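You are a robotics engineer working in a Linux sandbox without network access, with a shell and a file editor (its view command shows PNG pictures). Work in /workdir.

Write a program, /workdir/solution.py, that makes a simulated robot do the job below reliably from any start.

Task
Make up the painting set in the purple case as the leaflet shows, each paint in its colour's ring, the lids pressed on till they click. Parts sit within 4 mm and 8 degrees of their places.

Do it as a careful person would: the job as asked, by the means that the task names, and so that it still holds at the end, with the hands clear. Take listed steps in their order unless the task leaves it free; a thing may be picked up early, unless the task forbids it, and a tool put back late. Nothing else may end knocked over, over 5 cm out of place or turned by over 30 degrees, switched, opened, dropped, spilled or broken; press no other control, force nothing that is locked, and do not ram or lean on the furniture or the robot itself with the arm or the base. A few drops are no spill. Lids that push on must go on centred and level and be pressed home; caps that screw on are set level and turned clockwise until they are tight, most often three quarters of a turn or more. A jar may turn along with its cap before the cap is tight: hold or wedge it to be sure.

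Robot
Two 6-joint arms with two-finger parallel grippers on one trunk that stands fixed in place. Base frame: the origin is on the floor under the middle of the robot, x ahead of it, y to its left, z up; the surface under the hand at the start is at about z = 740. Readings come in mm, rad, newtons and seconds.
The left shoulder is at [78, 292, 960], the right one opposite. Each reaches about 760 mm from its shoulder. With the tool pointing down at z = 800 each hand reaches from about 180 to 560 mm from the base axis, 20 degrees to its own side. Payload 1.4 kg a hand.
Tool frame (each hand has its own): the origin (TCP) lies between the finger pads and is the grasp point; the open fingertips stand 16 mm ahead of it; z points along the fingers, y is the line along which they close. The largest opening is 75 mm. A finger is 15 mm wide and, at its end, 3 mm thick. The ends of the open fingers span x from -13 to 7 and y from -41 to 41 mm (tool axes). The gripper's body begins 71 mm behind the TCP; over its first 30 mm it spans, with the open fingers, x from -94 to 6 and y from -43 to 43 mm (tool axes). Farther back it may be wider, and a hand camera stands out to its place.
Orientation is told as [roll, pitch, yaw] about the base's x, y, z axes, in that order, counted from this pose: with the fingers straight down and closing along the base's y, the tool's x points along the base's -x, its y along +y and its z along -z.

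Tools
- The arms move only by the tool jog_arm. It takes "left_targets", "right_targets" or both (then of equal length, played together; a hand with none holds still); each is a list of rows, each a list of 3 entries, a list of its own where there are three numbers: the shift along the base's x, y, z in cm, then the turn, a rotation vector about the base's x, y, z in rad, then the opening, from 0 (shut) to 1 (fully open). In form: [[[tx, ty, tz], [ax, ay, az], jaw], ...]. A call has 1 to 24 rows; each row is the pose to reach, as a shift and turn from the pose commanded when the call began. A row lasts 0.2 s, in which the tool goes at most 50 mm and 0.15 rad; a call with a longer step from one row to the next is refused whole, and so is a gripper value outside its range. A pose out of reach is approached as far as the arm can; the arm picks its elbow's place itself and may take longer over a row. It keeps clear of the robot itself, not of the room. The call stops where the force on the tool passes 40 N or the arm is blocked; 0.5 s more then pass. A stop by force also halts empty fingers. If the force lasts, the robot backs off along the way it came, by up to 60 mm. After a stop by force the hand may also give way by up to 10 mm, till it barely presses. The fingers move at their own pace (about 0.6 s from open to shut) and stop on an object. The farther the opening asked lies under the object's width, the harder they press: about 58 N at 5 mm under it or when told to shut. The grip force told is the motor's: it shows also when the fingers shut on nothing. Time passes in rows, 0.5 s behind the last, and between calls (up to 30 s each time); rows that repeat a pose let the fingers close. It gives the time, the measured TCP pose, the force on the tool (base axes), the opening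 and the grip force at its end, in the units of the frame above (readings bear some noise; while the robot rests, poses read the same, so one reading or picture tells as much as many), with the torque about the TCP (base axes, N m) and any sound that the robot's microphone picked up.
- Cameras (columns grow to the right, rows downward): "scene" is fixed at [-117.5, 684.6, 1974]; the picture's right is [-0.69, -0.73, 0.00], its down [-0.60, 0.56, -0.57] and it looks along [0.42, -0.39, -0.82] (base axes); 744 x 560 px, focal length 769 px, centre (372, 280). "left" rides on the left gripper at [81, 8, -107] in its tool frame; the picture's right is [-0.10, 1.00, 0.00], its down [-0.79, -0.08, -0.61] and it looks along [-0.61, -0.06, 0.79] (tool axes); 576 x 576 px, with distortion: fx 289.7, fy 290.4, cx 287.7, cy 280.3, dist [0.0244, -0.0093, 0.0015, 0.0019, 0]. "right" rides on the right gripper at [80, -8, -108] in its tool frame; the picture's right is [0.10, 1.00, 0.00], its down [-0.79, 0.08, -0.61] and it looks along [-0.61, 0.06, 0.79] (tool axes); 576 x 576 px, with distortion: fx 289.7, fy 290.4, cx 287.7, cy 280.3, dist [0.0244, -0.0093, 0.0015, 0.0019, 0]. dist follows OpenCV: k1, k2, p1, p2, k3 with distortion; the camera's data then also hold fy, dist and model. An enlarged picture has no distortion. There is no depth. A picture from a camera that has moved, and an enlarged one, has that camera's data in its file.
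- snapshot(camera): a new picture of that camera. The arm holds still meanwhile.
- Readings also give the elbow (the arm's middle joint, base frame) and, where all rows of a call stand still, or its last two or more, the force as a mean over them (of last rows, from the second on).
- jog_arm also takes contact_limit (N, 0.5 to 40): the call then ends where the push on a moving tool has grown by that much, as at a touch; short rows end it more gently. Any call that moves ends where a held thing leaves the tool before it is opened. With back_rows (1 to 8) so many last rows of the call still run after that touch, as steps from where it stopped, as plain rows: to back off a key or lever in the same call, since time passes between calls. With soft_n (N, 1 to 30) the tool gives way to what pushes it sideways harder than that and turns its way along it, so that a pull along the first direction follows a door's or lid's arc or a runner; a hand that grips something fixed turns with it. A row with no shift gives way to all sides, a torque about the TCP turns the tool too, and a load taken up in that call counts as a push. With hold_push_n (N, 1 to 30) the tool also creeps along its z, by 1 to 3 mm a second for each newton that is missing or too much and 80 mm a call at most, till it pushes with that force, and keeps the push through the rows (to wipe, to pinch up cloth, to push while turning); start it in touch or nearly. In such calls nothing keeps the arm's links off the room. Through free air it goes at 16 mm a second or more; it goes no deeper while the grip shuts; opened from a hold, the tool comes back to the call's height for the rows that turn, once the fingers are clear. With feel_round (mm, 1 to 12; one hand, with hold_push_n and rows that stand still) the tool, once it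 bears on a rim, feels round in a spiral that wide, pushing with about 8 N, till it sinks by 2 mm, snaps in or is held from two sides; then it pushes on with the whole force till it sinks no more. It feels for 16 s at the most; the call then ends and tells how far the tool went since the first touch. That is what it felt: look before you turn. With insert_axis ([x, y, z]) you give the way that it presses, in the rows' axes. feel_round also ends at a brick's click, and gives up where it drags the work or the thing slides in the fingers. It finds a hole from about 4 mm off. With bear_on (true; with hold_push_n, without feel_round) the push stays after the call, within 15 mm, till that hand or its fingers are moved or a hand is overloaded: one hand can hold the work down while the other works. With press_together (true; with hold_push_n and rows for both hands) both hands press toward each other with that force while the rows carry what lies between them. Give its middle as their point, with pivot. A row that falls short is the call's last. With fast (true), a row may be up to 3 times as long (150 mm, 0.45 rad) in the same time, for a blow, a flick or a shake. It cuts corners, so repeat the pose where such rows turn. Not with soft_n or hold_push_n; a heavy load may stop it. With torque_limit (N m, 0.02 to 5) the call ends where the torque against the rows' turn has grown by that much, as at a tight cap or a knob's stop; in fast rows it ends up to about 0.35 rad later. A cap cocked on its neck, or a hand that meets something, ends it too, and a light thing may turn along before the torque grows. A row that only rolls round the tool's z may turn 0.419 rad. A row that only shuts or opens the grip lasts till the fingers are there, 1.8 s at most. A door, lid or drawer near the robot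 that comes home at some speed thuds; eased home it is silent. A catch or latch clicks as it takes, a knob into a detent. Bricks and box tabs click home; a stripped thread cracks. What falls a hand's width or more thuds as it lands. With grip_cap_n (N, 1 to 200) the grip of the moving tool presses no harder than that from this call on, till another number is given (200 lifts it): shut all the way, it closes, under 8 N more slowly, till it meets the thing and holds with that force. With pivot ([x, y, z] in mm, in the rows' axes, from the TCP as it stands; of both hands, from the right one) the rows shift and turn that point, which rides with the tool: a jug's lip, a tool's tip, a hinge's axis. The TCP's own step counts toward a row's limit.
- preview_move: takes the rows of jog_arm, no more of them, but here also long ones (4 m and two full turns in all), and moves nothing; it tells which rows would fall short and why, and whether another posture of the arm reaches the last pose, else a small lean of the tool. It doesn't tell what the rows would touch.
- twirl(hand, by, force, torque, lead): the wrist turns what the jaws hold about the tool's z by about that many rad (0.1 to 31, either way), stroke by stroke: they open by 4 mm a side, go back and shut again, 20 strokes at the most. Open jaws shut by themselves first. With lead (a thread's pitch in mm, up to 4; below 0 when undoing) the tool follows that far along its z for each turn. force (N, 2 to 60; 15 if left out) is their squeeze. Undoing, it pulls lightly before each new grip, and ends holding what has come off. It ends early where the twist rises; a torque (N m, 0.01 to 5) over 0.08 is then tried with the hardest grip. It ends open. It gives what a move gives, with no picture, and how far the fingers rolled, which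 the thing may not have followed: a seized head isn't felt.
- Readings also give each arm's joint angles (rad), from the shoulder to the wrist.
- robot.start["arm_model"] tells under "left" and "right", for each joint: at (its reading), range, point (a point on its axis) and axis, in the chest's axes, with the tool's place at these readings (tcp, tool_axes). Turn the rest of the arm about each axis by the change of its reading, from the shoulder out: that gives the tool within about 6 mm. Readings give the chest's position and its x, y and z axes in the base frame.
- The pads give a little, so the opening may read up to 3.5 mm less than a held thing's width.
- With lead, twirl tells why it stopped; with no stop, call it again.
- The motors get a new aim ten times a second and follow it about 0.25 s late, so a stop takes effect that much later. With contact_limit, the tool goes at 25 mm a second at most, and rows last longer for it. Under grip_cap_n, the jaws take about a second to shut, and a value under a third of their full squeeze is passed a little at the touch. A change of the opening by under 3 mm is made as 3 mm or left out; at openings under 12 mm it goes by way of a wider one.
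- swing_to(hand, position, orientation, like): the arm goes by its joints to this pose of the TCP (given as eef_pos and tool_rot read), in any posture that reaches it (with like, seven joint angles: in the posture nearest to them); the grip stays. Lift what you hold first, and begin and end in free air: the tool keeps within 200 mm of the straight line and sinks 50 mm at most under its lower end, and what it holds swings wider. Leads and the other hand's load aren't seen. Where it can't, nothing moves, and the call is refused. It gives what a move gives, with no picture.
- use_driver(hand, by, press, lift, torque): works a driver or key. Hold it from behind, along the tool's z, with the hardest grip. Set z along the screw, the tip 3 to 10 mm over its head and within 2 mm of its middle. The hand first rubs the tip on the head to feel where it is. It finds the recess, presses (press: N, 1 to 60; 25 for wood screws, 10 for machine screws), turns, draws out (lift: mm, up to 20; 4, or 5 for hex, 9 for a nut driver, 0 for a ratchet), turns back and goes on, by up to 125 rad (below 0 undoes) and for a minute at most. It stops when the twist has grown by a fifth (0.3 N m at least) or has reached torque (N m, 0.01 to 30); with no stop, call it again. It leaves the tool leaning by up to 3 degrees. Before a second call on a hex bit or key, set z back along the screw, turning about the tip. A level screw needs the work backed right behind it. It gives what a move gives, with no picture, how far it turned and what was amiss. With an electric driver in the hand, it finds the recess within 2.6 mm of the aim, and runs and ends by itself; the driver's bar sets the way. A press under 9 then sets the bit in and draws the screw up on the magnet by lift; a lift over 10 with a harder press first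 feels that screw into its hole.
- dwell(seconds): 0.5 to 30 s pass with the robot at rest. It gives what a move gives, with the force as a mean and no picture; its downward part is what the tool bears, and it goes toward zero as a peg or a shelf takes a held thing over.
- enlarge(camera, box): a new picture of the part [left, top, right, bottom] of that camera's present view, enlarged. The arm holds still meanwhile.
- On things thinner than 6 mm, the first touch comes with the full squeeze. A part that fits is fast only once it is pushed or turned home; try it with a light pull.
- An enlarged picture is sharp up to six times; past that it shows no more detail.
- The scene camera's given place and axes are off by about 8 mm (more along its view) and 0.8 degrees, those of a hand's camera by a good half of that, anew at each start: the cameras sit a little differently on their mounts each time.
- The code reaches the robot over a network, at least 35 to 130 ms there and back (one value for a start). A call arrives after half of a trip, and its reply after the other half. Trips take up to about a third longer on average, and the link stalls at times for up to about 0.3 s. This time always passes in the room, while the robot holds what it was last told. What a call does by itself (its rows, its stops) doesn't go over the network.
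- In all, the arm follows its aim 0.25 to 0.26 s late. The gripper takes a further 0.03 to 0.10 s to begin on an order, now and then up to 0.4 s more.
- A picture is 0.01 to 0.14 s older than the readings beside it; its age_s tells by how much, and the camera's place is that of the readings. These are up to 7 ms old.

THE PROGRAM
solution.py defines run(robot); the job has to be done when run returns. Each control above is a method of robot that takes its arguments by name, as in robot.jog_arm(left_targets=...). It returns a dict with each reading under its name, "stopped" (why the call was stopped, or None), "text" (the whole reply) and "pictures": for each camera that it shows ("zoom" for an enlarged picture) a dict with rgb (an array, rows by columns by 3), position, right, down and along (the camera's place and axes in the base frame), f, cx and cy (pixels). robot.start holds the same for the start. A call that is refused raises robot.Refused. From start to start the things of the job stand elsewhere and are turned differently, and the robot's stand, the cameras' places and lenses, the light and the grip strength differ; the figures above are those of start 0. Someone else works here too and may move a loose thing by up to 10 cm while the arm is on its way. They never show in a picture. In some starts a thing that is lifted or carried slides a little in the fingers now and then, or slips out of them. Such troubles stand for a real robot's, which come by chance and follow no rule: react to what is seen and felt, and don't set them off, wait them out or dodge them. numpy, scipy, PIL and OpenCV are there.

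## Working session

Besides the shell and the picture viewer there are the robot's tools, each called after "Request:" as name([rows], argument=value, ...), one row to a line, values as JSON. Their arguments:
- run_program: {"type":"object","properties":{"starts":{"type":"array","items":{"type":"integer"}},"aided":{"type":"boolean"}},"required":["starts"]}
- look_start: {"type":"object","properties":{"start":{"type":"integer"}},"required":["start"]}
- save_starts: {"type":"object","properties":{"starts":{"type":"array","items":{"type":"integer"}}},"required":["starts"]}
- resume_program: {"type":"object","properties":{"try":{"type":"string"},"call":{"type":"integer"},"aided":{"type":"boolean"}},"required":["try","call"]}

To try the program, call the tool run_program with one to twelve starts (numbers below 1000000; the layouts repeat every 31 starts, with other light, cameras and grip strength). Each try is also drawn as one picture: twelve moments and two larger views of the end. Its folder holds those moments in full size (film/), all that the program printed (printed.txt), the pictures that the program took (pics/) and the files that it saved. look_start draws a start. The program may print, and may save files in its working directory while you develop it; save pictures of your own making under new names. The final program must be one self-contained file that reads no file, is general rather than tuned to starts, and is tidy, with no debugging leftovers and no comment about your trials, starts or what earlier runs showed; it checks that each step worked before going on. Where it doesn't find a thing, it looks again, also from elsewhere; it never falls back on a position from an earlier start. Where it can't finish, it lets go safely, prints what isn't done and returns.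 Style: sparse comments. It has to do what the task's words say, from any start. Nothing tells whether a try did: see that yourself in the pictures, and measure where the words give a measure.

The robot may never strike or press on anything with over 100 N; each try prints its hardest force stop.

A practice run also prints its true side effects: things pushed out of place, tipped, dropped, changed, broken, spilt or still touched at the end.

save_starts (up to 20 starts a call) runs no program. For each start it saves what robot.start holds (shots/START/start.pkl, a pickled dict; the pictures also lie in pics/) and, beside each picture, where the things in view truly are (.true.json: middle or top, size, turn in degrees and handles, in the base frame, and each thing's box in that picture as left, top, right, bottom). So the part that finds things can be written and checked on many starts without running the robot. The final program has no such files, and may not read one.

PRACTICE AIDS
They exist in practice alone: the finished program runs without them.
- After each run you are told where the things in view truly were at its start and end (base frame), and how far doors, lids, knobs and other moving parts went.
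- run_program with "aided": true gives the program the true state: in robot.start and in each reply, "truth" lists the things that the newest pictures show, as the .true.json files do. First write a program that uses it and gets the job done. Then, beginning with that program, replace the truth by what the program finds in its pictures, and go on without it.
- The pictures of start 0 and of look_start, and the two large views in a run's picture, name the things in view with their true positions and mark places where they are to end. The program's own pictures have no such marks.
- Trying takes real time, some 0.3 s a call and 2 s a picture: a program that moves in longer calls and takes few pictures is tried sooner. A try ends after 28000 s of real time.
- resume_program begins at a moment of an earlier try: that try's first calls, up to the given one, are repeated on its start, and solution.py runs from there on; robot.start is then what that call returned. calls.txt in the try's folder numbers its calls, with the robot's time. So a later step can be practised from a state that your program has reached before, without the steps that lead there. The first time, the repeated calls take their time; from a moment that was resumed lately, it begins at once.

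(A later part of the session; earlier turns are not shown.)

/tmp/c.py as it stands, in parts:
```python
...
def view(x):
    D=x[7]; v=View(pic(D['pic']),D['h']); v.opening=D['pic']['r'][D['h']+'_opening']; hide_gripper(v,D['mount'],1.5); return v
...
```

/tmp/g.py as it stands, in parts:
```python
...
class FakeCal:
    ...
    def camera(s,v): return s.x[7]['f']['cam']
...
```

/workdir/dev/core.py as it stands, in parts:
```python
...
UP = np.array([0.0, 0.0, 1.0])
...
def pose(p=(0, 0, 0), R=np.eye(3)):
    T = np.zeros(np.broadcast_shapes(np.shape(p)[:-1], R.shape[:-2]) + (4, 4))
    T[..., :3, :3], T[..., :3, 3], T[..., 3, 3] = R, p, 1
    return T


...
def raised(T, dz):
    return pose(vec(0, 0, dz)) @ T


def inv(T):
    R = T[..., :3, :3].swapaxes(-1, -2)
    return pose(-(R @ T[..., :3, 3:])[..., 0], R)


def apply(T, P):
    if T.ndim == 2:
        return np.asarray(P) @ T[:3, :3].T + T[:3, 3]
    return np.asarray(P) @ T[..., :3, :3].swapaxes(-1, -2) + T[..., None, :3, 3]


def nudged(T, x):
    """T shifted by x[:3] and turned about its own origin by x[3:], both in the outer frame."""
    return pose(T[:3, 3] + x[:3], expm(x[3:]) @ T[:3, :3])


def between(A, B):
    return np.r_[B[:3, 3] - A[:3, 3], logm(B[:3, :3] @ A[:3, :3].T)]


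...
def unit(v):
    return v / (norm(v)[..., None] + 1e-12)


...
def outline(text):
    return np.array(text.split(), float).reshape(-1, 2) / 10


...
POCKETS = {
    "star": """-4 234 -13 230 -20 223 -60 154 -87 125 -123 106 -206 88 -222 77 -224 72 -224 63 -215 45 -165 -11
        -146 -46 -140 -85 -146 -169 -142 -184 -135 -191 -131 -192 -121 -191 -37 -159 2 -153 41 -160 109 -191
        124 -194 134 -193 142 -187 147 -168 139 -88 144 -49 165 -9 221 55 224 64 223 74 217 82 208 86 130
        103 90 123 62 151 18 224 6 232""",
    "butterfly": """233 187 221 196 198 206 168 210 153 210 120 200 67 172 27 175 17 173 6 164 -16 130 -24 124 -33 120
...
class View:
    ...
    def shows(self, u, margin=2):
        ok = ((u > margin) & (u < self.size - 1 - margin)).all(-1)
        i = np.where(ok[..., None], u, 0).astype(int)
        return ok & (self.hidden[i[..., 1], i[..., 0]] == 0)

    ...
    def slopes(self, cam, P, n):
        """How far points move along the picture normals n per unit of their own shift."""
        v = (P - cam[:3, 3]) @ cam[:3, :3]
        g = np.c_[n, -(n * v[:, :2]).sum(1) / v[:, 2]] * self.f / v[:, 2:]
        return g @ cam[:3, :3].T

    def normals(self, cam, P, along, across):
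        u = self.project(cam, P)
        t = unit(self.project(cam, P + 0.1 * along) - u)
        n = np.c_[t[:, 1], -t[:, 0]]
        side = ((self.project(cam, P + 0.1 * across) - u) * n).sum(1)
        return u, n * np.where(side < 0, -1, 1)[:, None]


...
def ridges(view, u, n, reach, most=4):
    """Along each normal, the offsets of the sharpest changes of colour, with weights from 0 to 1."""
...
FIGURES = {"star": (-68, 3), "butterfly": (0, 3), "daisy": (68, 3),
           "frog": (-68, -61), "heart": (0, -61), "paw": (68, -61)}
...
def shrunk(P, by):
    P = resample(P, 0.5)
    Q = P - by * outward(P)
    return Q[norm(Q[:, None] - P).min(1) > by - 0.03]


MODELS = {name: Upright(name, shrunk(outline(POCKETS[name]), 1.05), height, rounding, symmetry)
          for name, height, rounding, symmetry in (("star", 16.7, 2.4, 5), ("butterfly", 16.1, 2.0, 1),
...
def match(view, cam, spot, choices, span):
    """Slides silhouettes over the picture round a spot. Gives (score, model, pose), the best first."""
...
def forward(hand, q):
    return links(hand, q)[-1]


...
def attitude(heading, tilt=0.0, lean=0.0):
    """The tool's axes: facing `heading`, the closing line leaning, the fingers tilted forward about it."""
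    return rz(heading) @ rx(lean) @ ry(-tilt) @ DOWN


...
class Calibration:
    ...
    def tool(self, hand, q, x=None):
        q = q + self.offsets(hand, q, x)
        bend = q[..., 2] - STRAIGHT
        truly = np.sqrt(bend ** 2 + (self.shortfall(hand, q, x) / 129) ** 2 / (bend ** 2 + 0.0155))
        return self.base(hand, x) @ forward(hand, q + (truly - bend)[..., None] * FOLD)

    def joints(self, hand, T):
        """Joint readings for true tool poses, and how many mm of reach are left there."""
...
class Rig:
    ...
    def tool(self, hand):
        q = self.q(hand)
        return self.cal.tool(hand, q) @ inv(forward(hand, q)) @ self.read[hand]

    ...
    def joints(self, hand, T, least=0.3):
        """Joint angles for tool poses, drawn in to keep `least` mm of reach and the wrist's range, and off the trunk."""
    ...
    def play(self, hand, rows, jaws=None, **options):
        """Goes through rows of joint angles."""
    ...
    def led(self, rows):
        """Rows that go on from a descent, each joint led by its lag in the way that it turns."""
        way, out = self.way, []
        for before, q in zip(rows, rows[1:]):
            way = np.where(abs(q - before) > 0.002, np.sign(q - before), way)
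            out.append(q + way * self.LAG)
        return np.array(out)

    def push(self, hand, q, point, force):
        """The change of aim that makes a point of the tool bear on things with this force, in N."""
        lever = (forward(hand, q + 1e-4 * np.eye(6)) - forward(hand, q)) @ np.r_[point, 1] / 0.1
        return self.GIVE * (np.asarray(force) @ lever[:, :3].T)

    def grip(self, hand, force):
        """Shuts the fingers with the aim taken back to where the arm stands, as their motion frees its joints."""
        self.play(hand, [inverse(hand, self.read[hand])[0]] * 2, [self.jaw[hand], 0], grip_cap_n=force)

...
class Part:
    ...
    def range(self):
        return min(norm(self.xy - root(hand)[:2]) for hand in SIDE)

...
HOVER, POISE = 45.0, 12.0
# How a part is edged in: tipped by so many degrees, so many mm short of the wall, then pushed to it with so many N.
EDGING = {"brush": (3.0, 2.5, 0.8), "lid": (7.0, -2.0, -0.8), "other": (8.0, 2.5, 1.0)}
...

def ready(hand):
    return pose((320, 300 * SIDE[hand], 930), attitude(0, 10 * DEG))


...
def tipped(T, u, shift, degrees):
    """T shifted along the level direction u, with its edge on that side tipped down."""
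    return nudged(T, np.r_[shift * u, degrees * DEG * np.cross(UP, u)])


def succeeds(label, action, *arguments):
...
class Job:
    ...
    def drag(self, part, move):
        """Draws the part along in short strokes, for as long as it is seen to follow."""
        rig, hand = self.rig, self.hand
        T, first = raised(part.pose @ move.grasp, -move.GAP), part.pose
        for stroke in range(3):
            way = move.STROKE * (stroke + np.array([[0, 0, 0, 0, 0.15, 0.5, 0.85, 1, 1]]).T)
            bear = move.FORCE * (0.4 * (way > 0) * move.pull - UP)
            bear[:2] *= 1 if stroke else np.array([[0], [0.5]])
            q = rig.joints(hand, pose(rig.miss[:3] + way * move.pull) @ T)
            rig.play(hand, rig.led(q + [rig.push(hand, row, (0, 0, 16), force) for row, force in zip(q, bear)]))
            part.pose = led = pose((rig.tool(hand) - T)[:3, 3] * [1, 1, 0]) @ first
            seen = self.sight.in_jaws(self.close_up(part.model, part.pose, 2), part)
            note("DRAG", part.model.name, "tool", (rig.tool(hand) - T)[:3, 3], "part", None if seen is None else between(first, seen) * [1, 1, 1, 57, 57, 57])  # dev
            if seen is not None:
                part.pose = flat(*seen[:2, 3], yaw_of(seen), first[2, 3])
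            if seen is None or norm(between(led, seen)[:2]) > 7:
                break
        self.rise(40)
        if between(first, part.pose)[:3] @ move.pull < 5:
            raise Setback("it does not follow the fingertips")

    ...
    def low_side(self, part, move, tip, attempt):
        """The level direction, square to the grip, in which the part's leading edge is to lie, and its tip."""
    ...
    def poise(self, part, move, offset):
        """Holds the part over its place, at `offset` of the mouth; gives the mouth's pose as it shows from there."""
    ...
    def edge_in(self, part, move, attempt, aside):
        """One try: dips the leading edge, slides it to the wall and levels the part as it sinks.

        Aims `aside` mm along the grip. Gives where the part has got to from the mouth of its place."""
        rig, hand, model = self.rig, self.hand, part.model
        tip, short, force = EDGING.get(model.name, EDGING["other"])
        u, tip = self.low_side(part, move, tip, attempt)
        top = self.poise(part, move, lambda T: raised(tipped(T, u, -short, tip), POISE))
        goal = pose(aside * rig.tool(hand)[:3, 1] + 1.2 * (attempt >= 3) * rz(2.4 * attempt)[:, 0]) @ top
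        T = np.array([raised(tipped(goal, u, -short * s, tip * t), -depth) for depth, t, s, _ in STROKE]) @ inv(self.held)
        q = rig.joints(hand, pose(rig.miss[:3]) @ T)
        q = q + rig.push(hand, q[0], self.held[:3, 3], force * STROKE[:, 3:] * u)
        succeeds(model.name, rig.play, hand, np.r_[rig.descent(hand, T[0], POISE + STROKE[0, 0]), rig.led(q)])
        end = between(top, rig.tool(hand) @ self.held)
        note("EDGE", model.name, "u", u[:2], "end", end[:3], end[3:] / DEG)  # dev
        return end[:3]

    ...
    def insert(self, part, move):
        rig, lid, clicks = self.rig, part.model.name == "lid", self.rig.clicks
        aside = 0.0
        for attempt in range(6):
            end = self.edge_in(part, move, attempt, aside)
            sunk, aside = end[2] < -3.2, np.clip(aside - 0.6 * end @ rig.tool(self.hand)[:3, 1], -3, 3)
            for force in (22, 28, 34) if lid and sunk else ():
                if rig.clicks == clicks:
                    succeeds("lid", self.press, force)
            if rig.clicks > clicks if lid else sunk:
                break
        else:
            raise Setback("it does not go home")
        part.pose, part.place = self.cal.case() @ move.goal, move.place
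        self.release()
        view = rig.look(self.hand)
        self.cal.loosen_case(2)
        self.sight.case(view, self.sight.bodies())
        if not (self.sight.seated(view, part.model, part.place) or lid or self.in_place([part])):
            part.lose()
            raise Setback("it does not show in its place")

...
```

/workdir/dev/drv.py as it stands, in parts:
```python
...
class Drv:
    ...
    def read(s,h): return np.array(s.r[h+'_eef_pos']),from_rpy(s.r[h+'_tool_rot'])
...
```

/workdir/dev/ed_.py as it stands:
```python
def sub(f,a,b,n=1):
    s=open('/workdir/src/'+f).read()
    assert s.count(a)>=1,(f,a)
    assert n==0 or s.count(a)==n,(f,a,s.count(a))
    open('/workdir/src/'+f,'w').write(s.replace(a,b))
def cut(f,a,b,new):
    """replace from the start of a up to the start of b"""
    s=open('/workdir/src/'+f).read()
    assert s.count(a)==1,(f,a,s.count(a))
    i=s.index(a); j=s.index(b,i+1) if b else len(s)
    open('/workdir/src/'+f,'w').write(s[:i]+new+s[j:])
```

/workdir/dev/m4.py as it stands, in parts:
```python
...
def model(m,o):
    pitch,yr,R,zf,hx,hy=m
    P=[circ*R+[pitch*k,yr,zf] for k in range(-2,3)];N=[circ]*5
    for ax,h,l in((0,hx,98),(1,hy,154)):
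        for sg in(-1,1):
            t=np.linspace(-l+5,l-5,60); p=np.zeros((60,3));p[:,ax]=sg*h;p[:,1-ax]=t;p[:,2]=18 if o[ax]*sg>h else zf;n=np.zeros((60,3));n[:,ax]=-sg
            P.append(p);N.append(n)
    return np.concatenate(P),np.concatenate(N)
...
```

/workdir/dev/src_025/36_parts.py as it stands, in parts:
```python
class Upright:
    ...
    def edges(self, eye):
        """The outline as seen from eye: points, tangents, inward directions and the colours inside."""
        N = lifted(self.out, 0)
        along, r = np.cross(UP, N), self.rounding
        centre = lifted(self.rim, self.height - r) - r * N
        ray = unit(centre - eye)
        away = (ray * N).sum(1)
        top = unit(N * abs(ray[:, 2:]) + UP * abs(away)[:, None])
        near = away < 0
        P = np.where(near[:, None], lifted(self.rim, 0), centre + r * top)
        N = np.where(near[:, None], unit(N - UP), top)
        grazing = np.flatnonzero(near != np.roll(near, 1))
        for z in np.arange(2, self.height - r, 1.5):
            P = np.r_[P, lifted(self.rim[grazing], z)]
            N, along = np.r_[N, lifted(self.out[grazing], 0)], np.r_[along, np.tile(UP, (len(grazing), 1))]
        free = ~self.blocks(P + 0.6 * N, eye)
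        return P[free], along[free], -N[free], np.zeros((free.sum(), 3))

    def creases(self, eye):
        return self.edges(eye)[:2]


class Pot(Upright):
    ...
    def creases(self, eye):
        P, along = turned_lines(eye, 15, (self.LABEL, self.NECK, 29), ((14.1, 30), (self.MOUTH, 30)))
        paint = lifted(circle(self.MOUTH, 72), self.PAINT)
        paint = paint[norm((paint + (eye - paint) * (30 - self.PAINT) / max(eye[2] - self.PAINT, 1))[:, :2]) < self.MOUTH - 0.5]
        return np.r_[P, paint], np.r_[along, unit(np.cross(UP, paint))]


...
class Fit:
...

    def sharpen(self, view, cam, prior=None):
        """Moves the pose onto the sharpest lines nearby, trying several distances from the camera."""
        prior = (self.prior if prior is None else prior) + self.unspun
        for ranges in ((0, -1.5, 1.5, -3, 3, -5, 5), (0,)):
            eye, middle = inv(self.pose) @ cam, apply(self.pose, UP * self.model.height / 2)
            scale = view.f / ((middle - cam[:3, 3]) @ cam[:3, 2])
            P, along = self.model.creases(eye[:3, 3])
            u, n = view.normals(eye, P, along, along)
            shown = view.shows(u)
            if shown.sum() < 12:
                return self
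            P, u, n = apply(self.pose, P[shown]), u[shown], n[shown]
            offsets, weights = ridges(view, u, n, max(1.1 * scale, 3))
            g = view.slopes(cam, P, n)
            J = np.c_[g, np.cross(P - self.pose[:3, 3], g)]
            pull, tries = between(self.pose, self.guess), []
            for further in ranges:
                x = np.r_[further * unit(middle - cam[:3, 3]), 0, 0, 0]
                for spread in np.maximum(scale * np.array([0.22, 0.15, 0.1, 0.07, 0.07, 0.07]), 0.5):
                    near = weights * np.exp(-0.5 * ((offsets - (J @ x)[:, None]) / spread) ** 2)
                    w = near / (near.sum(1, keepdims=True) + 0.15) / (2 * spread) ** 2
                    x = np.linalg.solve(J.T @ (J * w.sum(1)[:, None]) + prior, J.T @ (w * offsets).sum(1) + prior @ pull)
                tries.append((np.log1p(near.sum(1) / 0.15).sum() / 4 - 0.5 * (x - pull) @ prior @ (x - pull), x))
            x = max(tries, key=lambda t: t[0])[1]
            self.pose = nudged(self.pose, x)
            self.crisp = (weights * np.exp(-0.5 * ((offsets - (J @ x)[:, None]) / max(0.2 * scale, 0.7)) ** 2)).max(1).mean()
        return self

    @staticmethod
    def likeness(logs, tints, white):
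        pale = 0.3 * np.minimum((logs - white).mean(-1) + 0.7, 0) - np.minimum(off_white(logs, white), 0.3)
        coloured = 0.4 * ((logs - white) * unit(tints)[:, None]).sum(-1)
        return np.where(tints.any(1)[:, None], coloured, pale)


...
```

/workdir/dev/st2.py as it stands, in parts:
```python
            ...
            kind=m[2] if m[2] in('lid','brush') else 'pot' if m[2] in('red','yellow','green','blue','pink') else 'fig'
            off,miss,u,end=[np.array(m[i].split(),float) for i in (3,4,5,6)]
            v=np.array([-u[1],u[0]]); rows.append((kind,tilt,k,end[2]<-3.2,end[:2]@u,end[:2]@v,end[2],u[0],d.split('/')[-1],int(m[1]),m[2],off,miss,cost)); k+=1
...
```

```bash
cd /workdir/dev && python3 - <<'E'
from ed_ import *
cut('36_parts.py','    def sharpen(self, view, cam, prior=None):','    @staticmethod\n    def likeness','''    def sharpen(self, view, cam, prior=None):
        """Moves the pose onto the sharpest lines nearby, trying several distances from the camera.

        The height of a figure's top is fitted too, as its relief shows in the outline."""
        prior = np.pad((self.prior if prior is None else prior) + self.unspun, (0, 1))
        prior[6, 6], x = 1.5 if self.model.name in FIGURES else 1e4, np.zeros(7)
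        for ranges in ((0, -1.5, 1.5, -3, 3, -5, 5), (0,)):
            eye, middle = inv(self.pose) @ cam, apply(self.pose, UP * self.model.height / 2)
            scale = view.f / ((middle - cam[:3, 3]) @ cam[:3, 2])
            P, along = self.model.creases(eye[:3, 3])
            u, n = view.normals(eye, P, along, along)
            shown = view.shows(u)
            if shown.sum() < 12:
                return self
            top, P, u, n = P[shown, 2] > self.model.height / 2, apply(self.pose, P[shown]), u[shown], n[shown]
            offsets, weights = ridges(view, u, n, max(1.1 * scale, 3))
            g = view.slopes(cam, P, n)
            J = np.c_[g, np.cross(P - self.pose[:3, 3], g), top * (g @ self.pose[:3, 2])]
            pull, tries, taller = np.r_[between(self.pose, self.guess), 0], [], x[6]
            for further in ranges:
                x = np.r_[further * unit(middle - cam[:3, 3]), 0, 0, 0, taller]
                for spread in np.maximum(scale * np.array([0.22, 0.15, 0.1, 0.07, 0.07, 0.07]), 0.5):
                    near = weights * np.exp(-0.5 * ((offsets - (J @ x)[:, None]) / spread) ** 2)
                    w = near / (near.sum(1, keepdims=True) + 0.15) / (2 * spread) ** 2
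                    x = np.linalg.solve(J.T @ (J * w.sum(1)[:, None]) + prior, J.T @ (w * offsets).sum(1) + prior @ pull)
                tries.append((np.log1p(near.sum(1) / 0.15).sum() / 4 - 0.5 * (x - pull) @ prior @ (x - pull), x))
            x = max(tries, key=lambda t: t[0])[1]
            self.pose = nudged(self.pose, x[:6])
            self.crisp = (weights * np.exp(-0.5 * ((offsets - (J @ x)[:, None]) / max(0.2 * scale, 0.7)) ** 2)).max(1).mean()
        return self

''')
E
cd .. && python3 dev/build.py && python3 /tmp/g.py && cd dev && python3 - <<'E'
from ed_ import *
sub('36_parts.py','for z in np.arange(2, self.height - r, 1.5):','for z in np.arange(1, self.height - r, 0.7):')
E
cd .. && python3 dev/build.py && python3 /tmp/g.py
```

```text
star       20 8 mean [-0.5  0.1 -0.3] sd [1.  0.4 0.9] ahead [ 0.  -0.4 -1.   1.4  0.1 -1.6 -0.3 -1.8]
star       36 16 mean [-0.9  0.1 -0.4] sd [1.4 0.7 0.5] ahead [-1.3 -4.1 -0.  -2.1 -0.4 -2.6 -0.3 -0.7 -0.3 -1.7 -0.5 -0.3  0.1 -0.7 -1.7  2. ]
butterfly  20 9 mean [-0.3  0.1 -1.1] sd [0.4 0.4 0.4] ahead [-0.4  0.4 -0.4 -0.2 -0.6 -0.1 -0.9 -0.8  0.1]
butterfly  36 10 mean [-1.3  0.2 -1.1] sd [0.8 0.3 0.3] ahead [-1.3 -0.6 -1.5 -2.1 -2.7 -2.1 -1.  -0.5 -0.6 -0.3]
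daisy      20 13 mean [-0.5  0.1 -0.8] sd [0.7 0.4 0.3] ahead [ 0.9 -1.2  0.1  0.2 -1.8 -0.4 -0.6 -0.7 -0.4 -1.3  0.2 -1.  -0.8]
daisy      36 5 mean [-0.3  0.1 -1.1] sd [0.5 0.3 0.4] ahead [-0.2 -0.3 -0.2  0.4 -1.1]
frog       20 4 mean [-0.4 -0.1 -0.7] sd [1.1 0.3 0.5] ahead [ 1.2 -1.5 -0.6 -0.8]
frog       36 6 mean [-1.3  0.4 -0.3] sd [0.4 0.4 0.6] ahead [-0.8 -1.5 -1.6 -1.3 -1.2 -1.4]
heart      20 6 mean [-0.5  0.1  0.4] sd [0.5 0.4 0.7] ahead [-0.3  0.1 -0.7 -1.1 -1.   0.2]
heart      36 5 mean [ 0.1 -0.2  0.1] sd [0.6 0.3 0.4] ahead [ 0.1  0.9  0.   0.3 -0.9]
paw        20 4 mean [ 0.4 -0.4 -1.9] sd [0.5 0.2 0.8] ahead [ 0.   1.1 -0.2  0.6]
paw        36 6 mean [-0.1  0.  -1.2] sd [0.7 0.6 0.4] ahead [ 0.6  0.2 -0.  -1.6  0.3  0.1]
rms [1.14, 0.5, 1.01] nan 0
star       20 8 mean [-1.   0.1  0. ] sd [0.6 0.4 0.7] ahead [-0.2 -1.  -1.  -1.  -0.6 -1.8 -0.3 -1.8]
star       36 16 mean [-1.2  0.1 -0.3] sd [1.4 0.6 0.6] ahead [-2.7 -2.3  0.1 -2.1 -0.5 -3.2 -1.7 -0.9 -0.5 -1.8 -1.8 -0.3 -1.4 -0.8 -1.7  1.9]
butterfly  20 9 mean [-0.3  0.1 -1.1] sd [0.4 0.4 0.4] ahead [-0.5  0.4 -0.4 -0.2 -0.6  0.  -0.8 -0.8  0.1]
butterfly  36 10 mean [-1.4  0.1 -1. ] sd [0.8 0.4 0.3] ahead [-1.4 -1.1 -1.7 -2.7 -2.2 -2.5 -0.9 -0.6 -0.6 -0.3]
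daisy      20 13 mean [-0.6  0.1 -0.8] sd [0.7 0.4 0.4] ahead [ 0.9 -1.2  0.2  0.1 -1.8 -0.5 -0.6 -0.8 -0.5 -1.3  0.2 -1.1 -0.9]
daisy      36 5 mean [-0.3  0.1 -1.1] sd [0.5 0.3 0.4] ahead [-0.2 -0.3 -0.3  0.5 -1.1]
frog       20 4 mean [-0.3 -0.2 -0.7] sd [1.4 0.3 0.6] ahead [ 1.9 -1.  -0.6 -1.7]
frog       36 6 mean [-1.4  0.4 -0.2] sd [0.4 0.4 0.6] ahead [-0.8 -1.6 -1.9 -1.3 -1.2 -1.4]
heart      20 6 mean [-0.5  0.1  0.4] sd [0.6 0.4 0.7] ahead [-0.3  0.1 -0.7 -1.1 -1.   0.4]
heart      36 5 mean [ 0.1 -0.2  0.1] sd [0.7 0.3 0.5] ahead [ 0.1  1.   0.1  0.3 -0.9]
paw        20 4 mean [ 0.2 -0.3 -1.8] sd [0.6 0.2 0.9] ahead [-0.1  0.7 -0.2  0.5]
paw        36 6 mean [-0.1  0.  -1.2] sd [0.7 0.6 0.4] ahead [ 0.6  0.2 -0.2 -1.6  0.3  0.2]
rms [1.23, 0.49, 0.99] nan 0
```

```bash
cd /workdir/dev && python3 - <<'E'
from ed_ import *
sub('36_parts.py','for z in np.arange(1, self.height - r, 0.7):','for z in np.arange(2, self.height - r, 1.5):')
sub('36_parts.py','shrunk(outline(POCKETS[name]), 1.05)','shrunk(outline(POCKETS[name]), 0.92)')
cut('50_rig.py','    def push(self, hand, q, point, force):','    def grip(self','''    def push(self, hand, q, point, force):
        """The change of aim that makes a point of the tool bear on things with this force, in N."""
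        q = q[..., None, :]
        lever = (forward(hand, q + 1e-4 * np.eye(6)) - forward(hand, q)) @ np.r_[point, 1] / 0.1
        return self.GIVE * (lever[..., :3] @ force[..., None])[..., 0]

''')
sub('70_job.py','rig.play(hand, rig.led(q + [rig.push(hand, row, (0, 0, 16), force) for row, force in zip(q, bear)]))','rig.play(hand, rig.led(q + rig.push(hand, q, (0, 0, 16), bear)))')
cut('70_job.py','# How a part is edged in','\n\ndef ready','''# How a part is edged in: its tip in degrees, mm short of the wall, and the pushes to the wall and down in N.
EDGING = {"brush": (3.0, 2.5, 0.8, 0.5), "lid": (11.0, -2.5, -0.6, 1.2), "other": (9.0, 2.5, 1.0, 0.7)}
# Row by row: mm below the mouth, and the shares of these four.
STROKE = np.array([[0.5, 1, 1, 0, 0], [0.5, 1, 1, 0, 0.6], [0.5, 1, 1, 0, 1], [0.7, 1, 0.6, 0.3, 1], [1, 1, 0.2, 0.7, 1],
                   [1, 1, 0, 1, 1], [1, 1, 0, 1, 1], [1.5, 0.8, 0, 1, 1], [2, 0.55, 0, 1, 1], [3, 0.3, 0, 0.8, 1],
                   [5, 0.1, 0, 0.5, 1], [8, 0, 0, 0.2, 0.8], [9, 0, 0, 0, 0.6]])
# Try by try: mm by which to aim beyond the place, as distance is what the camera judges worst.
BEYOND = (0, -1.5, 0, 1.5, -3, 3)
''')
cut('70_job.py','        tip, short, force = EDGING.get','        succeeds(model.name, rig.play','''        tip, short, across, down = EDGING.get(model.name, EDGING["other"])
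        u, tip = self.low_side(part, move, tip, attempt)
        top = self.poise(part, move, lambda T: raised(tipped(T, u, -short, tip), POISE))
        grip = rig.tool(hand)[:3, 1]
        goal = pose(aside * grip + BEYOND[attempt] * np.cross(grip, UP)) @ top
        # A nearly straight arm cannot level the part all the way.
        least = np.clip((10 - self.cal.joints(hand, goal @ inv(self.held))[1]) / 3.5, 0, 3)
        T = np.array([raised(tipped(goal, u, -short * s, max(tip * t, least)), -depth) for depth, t, s, _, _ in STROKE])
        T = T @ inv(self.held)
        q = rig.joints(hand, pose(rig.miss[:3]) @ T)
        q = q + rig.push(hand, q, self.held[:3, 3], across * STROKE[:, 3:4] * u - down * STROKE[:, 4:] * UP)
''')
sub('70_job.py','for attempt in range(6):\n            end','for attempt in range(len(BEYOND)):\n            end')
E
cd .. && python3 dev/build.py && python3 /tmp/g.py | tail -1; python3 - <<'E'
import sys; sys.path.insert(0,'/workdir/dev')
from core import *
T=pose((0,0,0),attitude(0,0.5)); print(np.cross(T[:3,1],UP),T[:3,2])
E
python3 - <<'E'
s=open('/workdir/dev/st2.py').read()
s=s.replace("""m=re.match(r'\\[(\\d+)\\] EDGE (\\w+) off \\[(.*?)\\].*miss \\[(.*?)\\] u \\[(.*?)\\] end \\[(.*?)\\]',l)""","""m=re.match(r'\\[(\\d+)\\] poise \\[(.*?)\\].*miss \\[(.*?)\\]',l)
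        if m: off,miss=[np.array(m[i].split(),float) for i in (2,3)]
        m=re.match(r'\\[(\\d+)\\] EDGE (\\w+) u \\[(.*?)\\] end \\[(.*?)\\]',l)""").replace("off,miss,u,end=[np.array(m[i].split(),float) for i in (3,4,5,6)]","u,end=[np.array(m[i].split(),float) for i in (3,4)]")
open('/workdir/dev/st2.py','w').write(s)
E
grep -n "poise\|EDGE" /workdir/dev/st2.py
```

```text
rms [1.13, 0.49, 1.29] nan 0
[1. 0. 0.] [ 0.5  0.  -0.9]
11:        m=re.match(r'\[(\d+)\] poise \[(.*?)\].*miss \[(.*?)\]',l)
13:        m=re.match(r'\[(\d+)\] EDGE (\w+) u \[(.*?)\] end \[(.*?)\]',l)
```

```bash
cd /workdir && sed -i 's/shrunk(outline(POCKETS\[name\]), 0.92)/shrunk(outline(POCKETS[name]), 1.0)/' src/36_parts.py && python3 dev/build.py && python3 -c "import ast;ast.parse(open('solution.py').read())"
```

```text
(no output)
```

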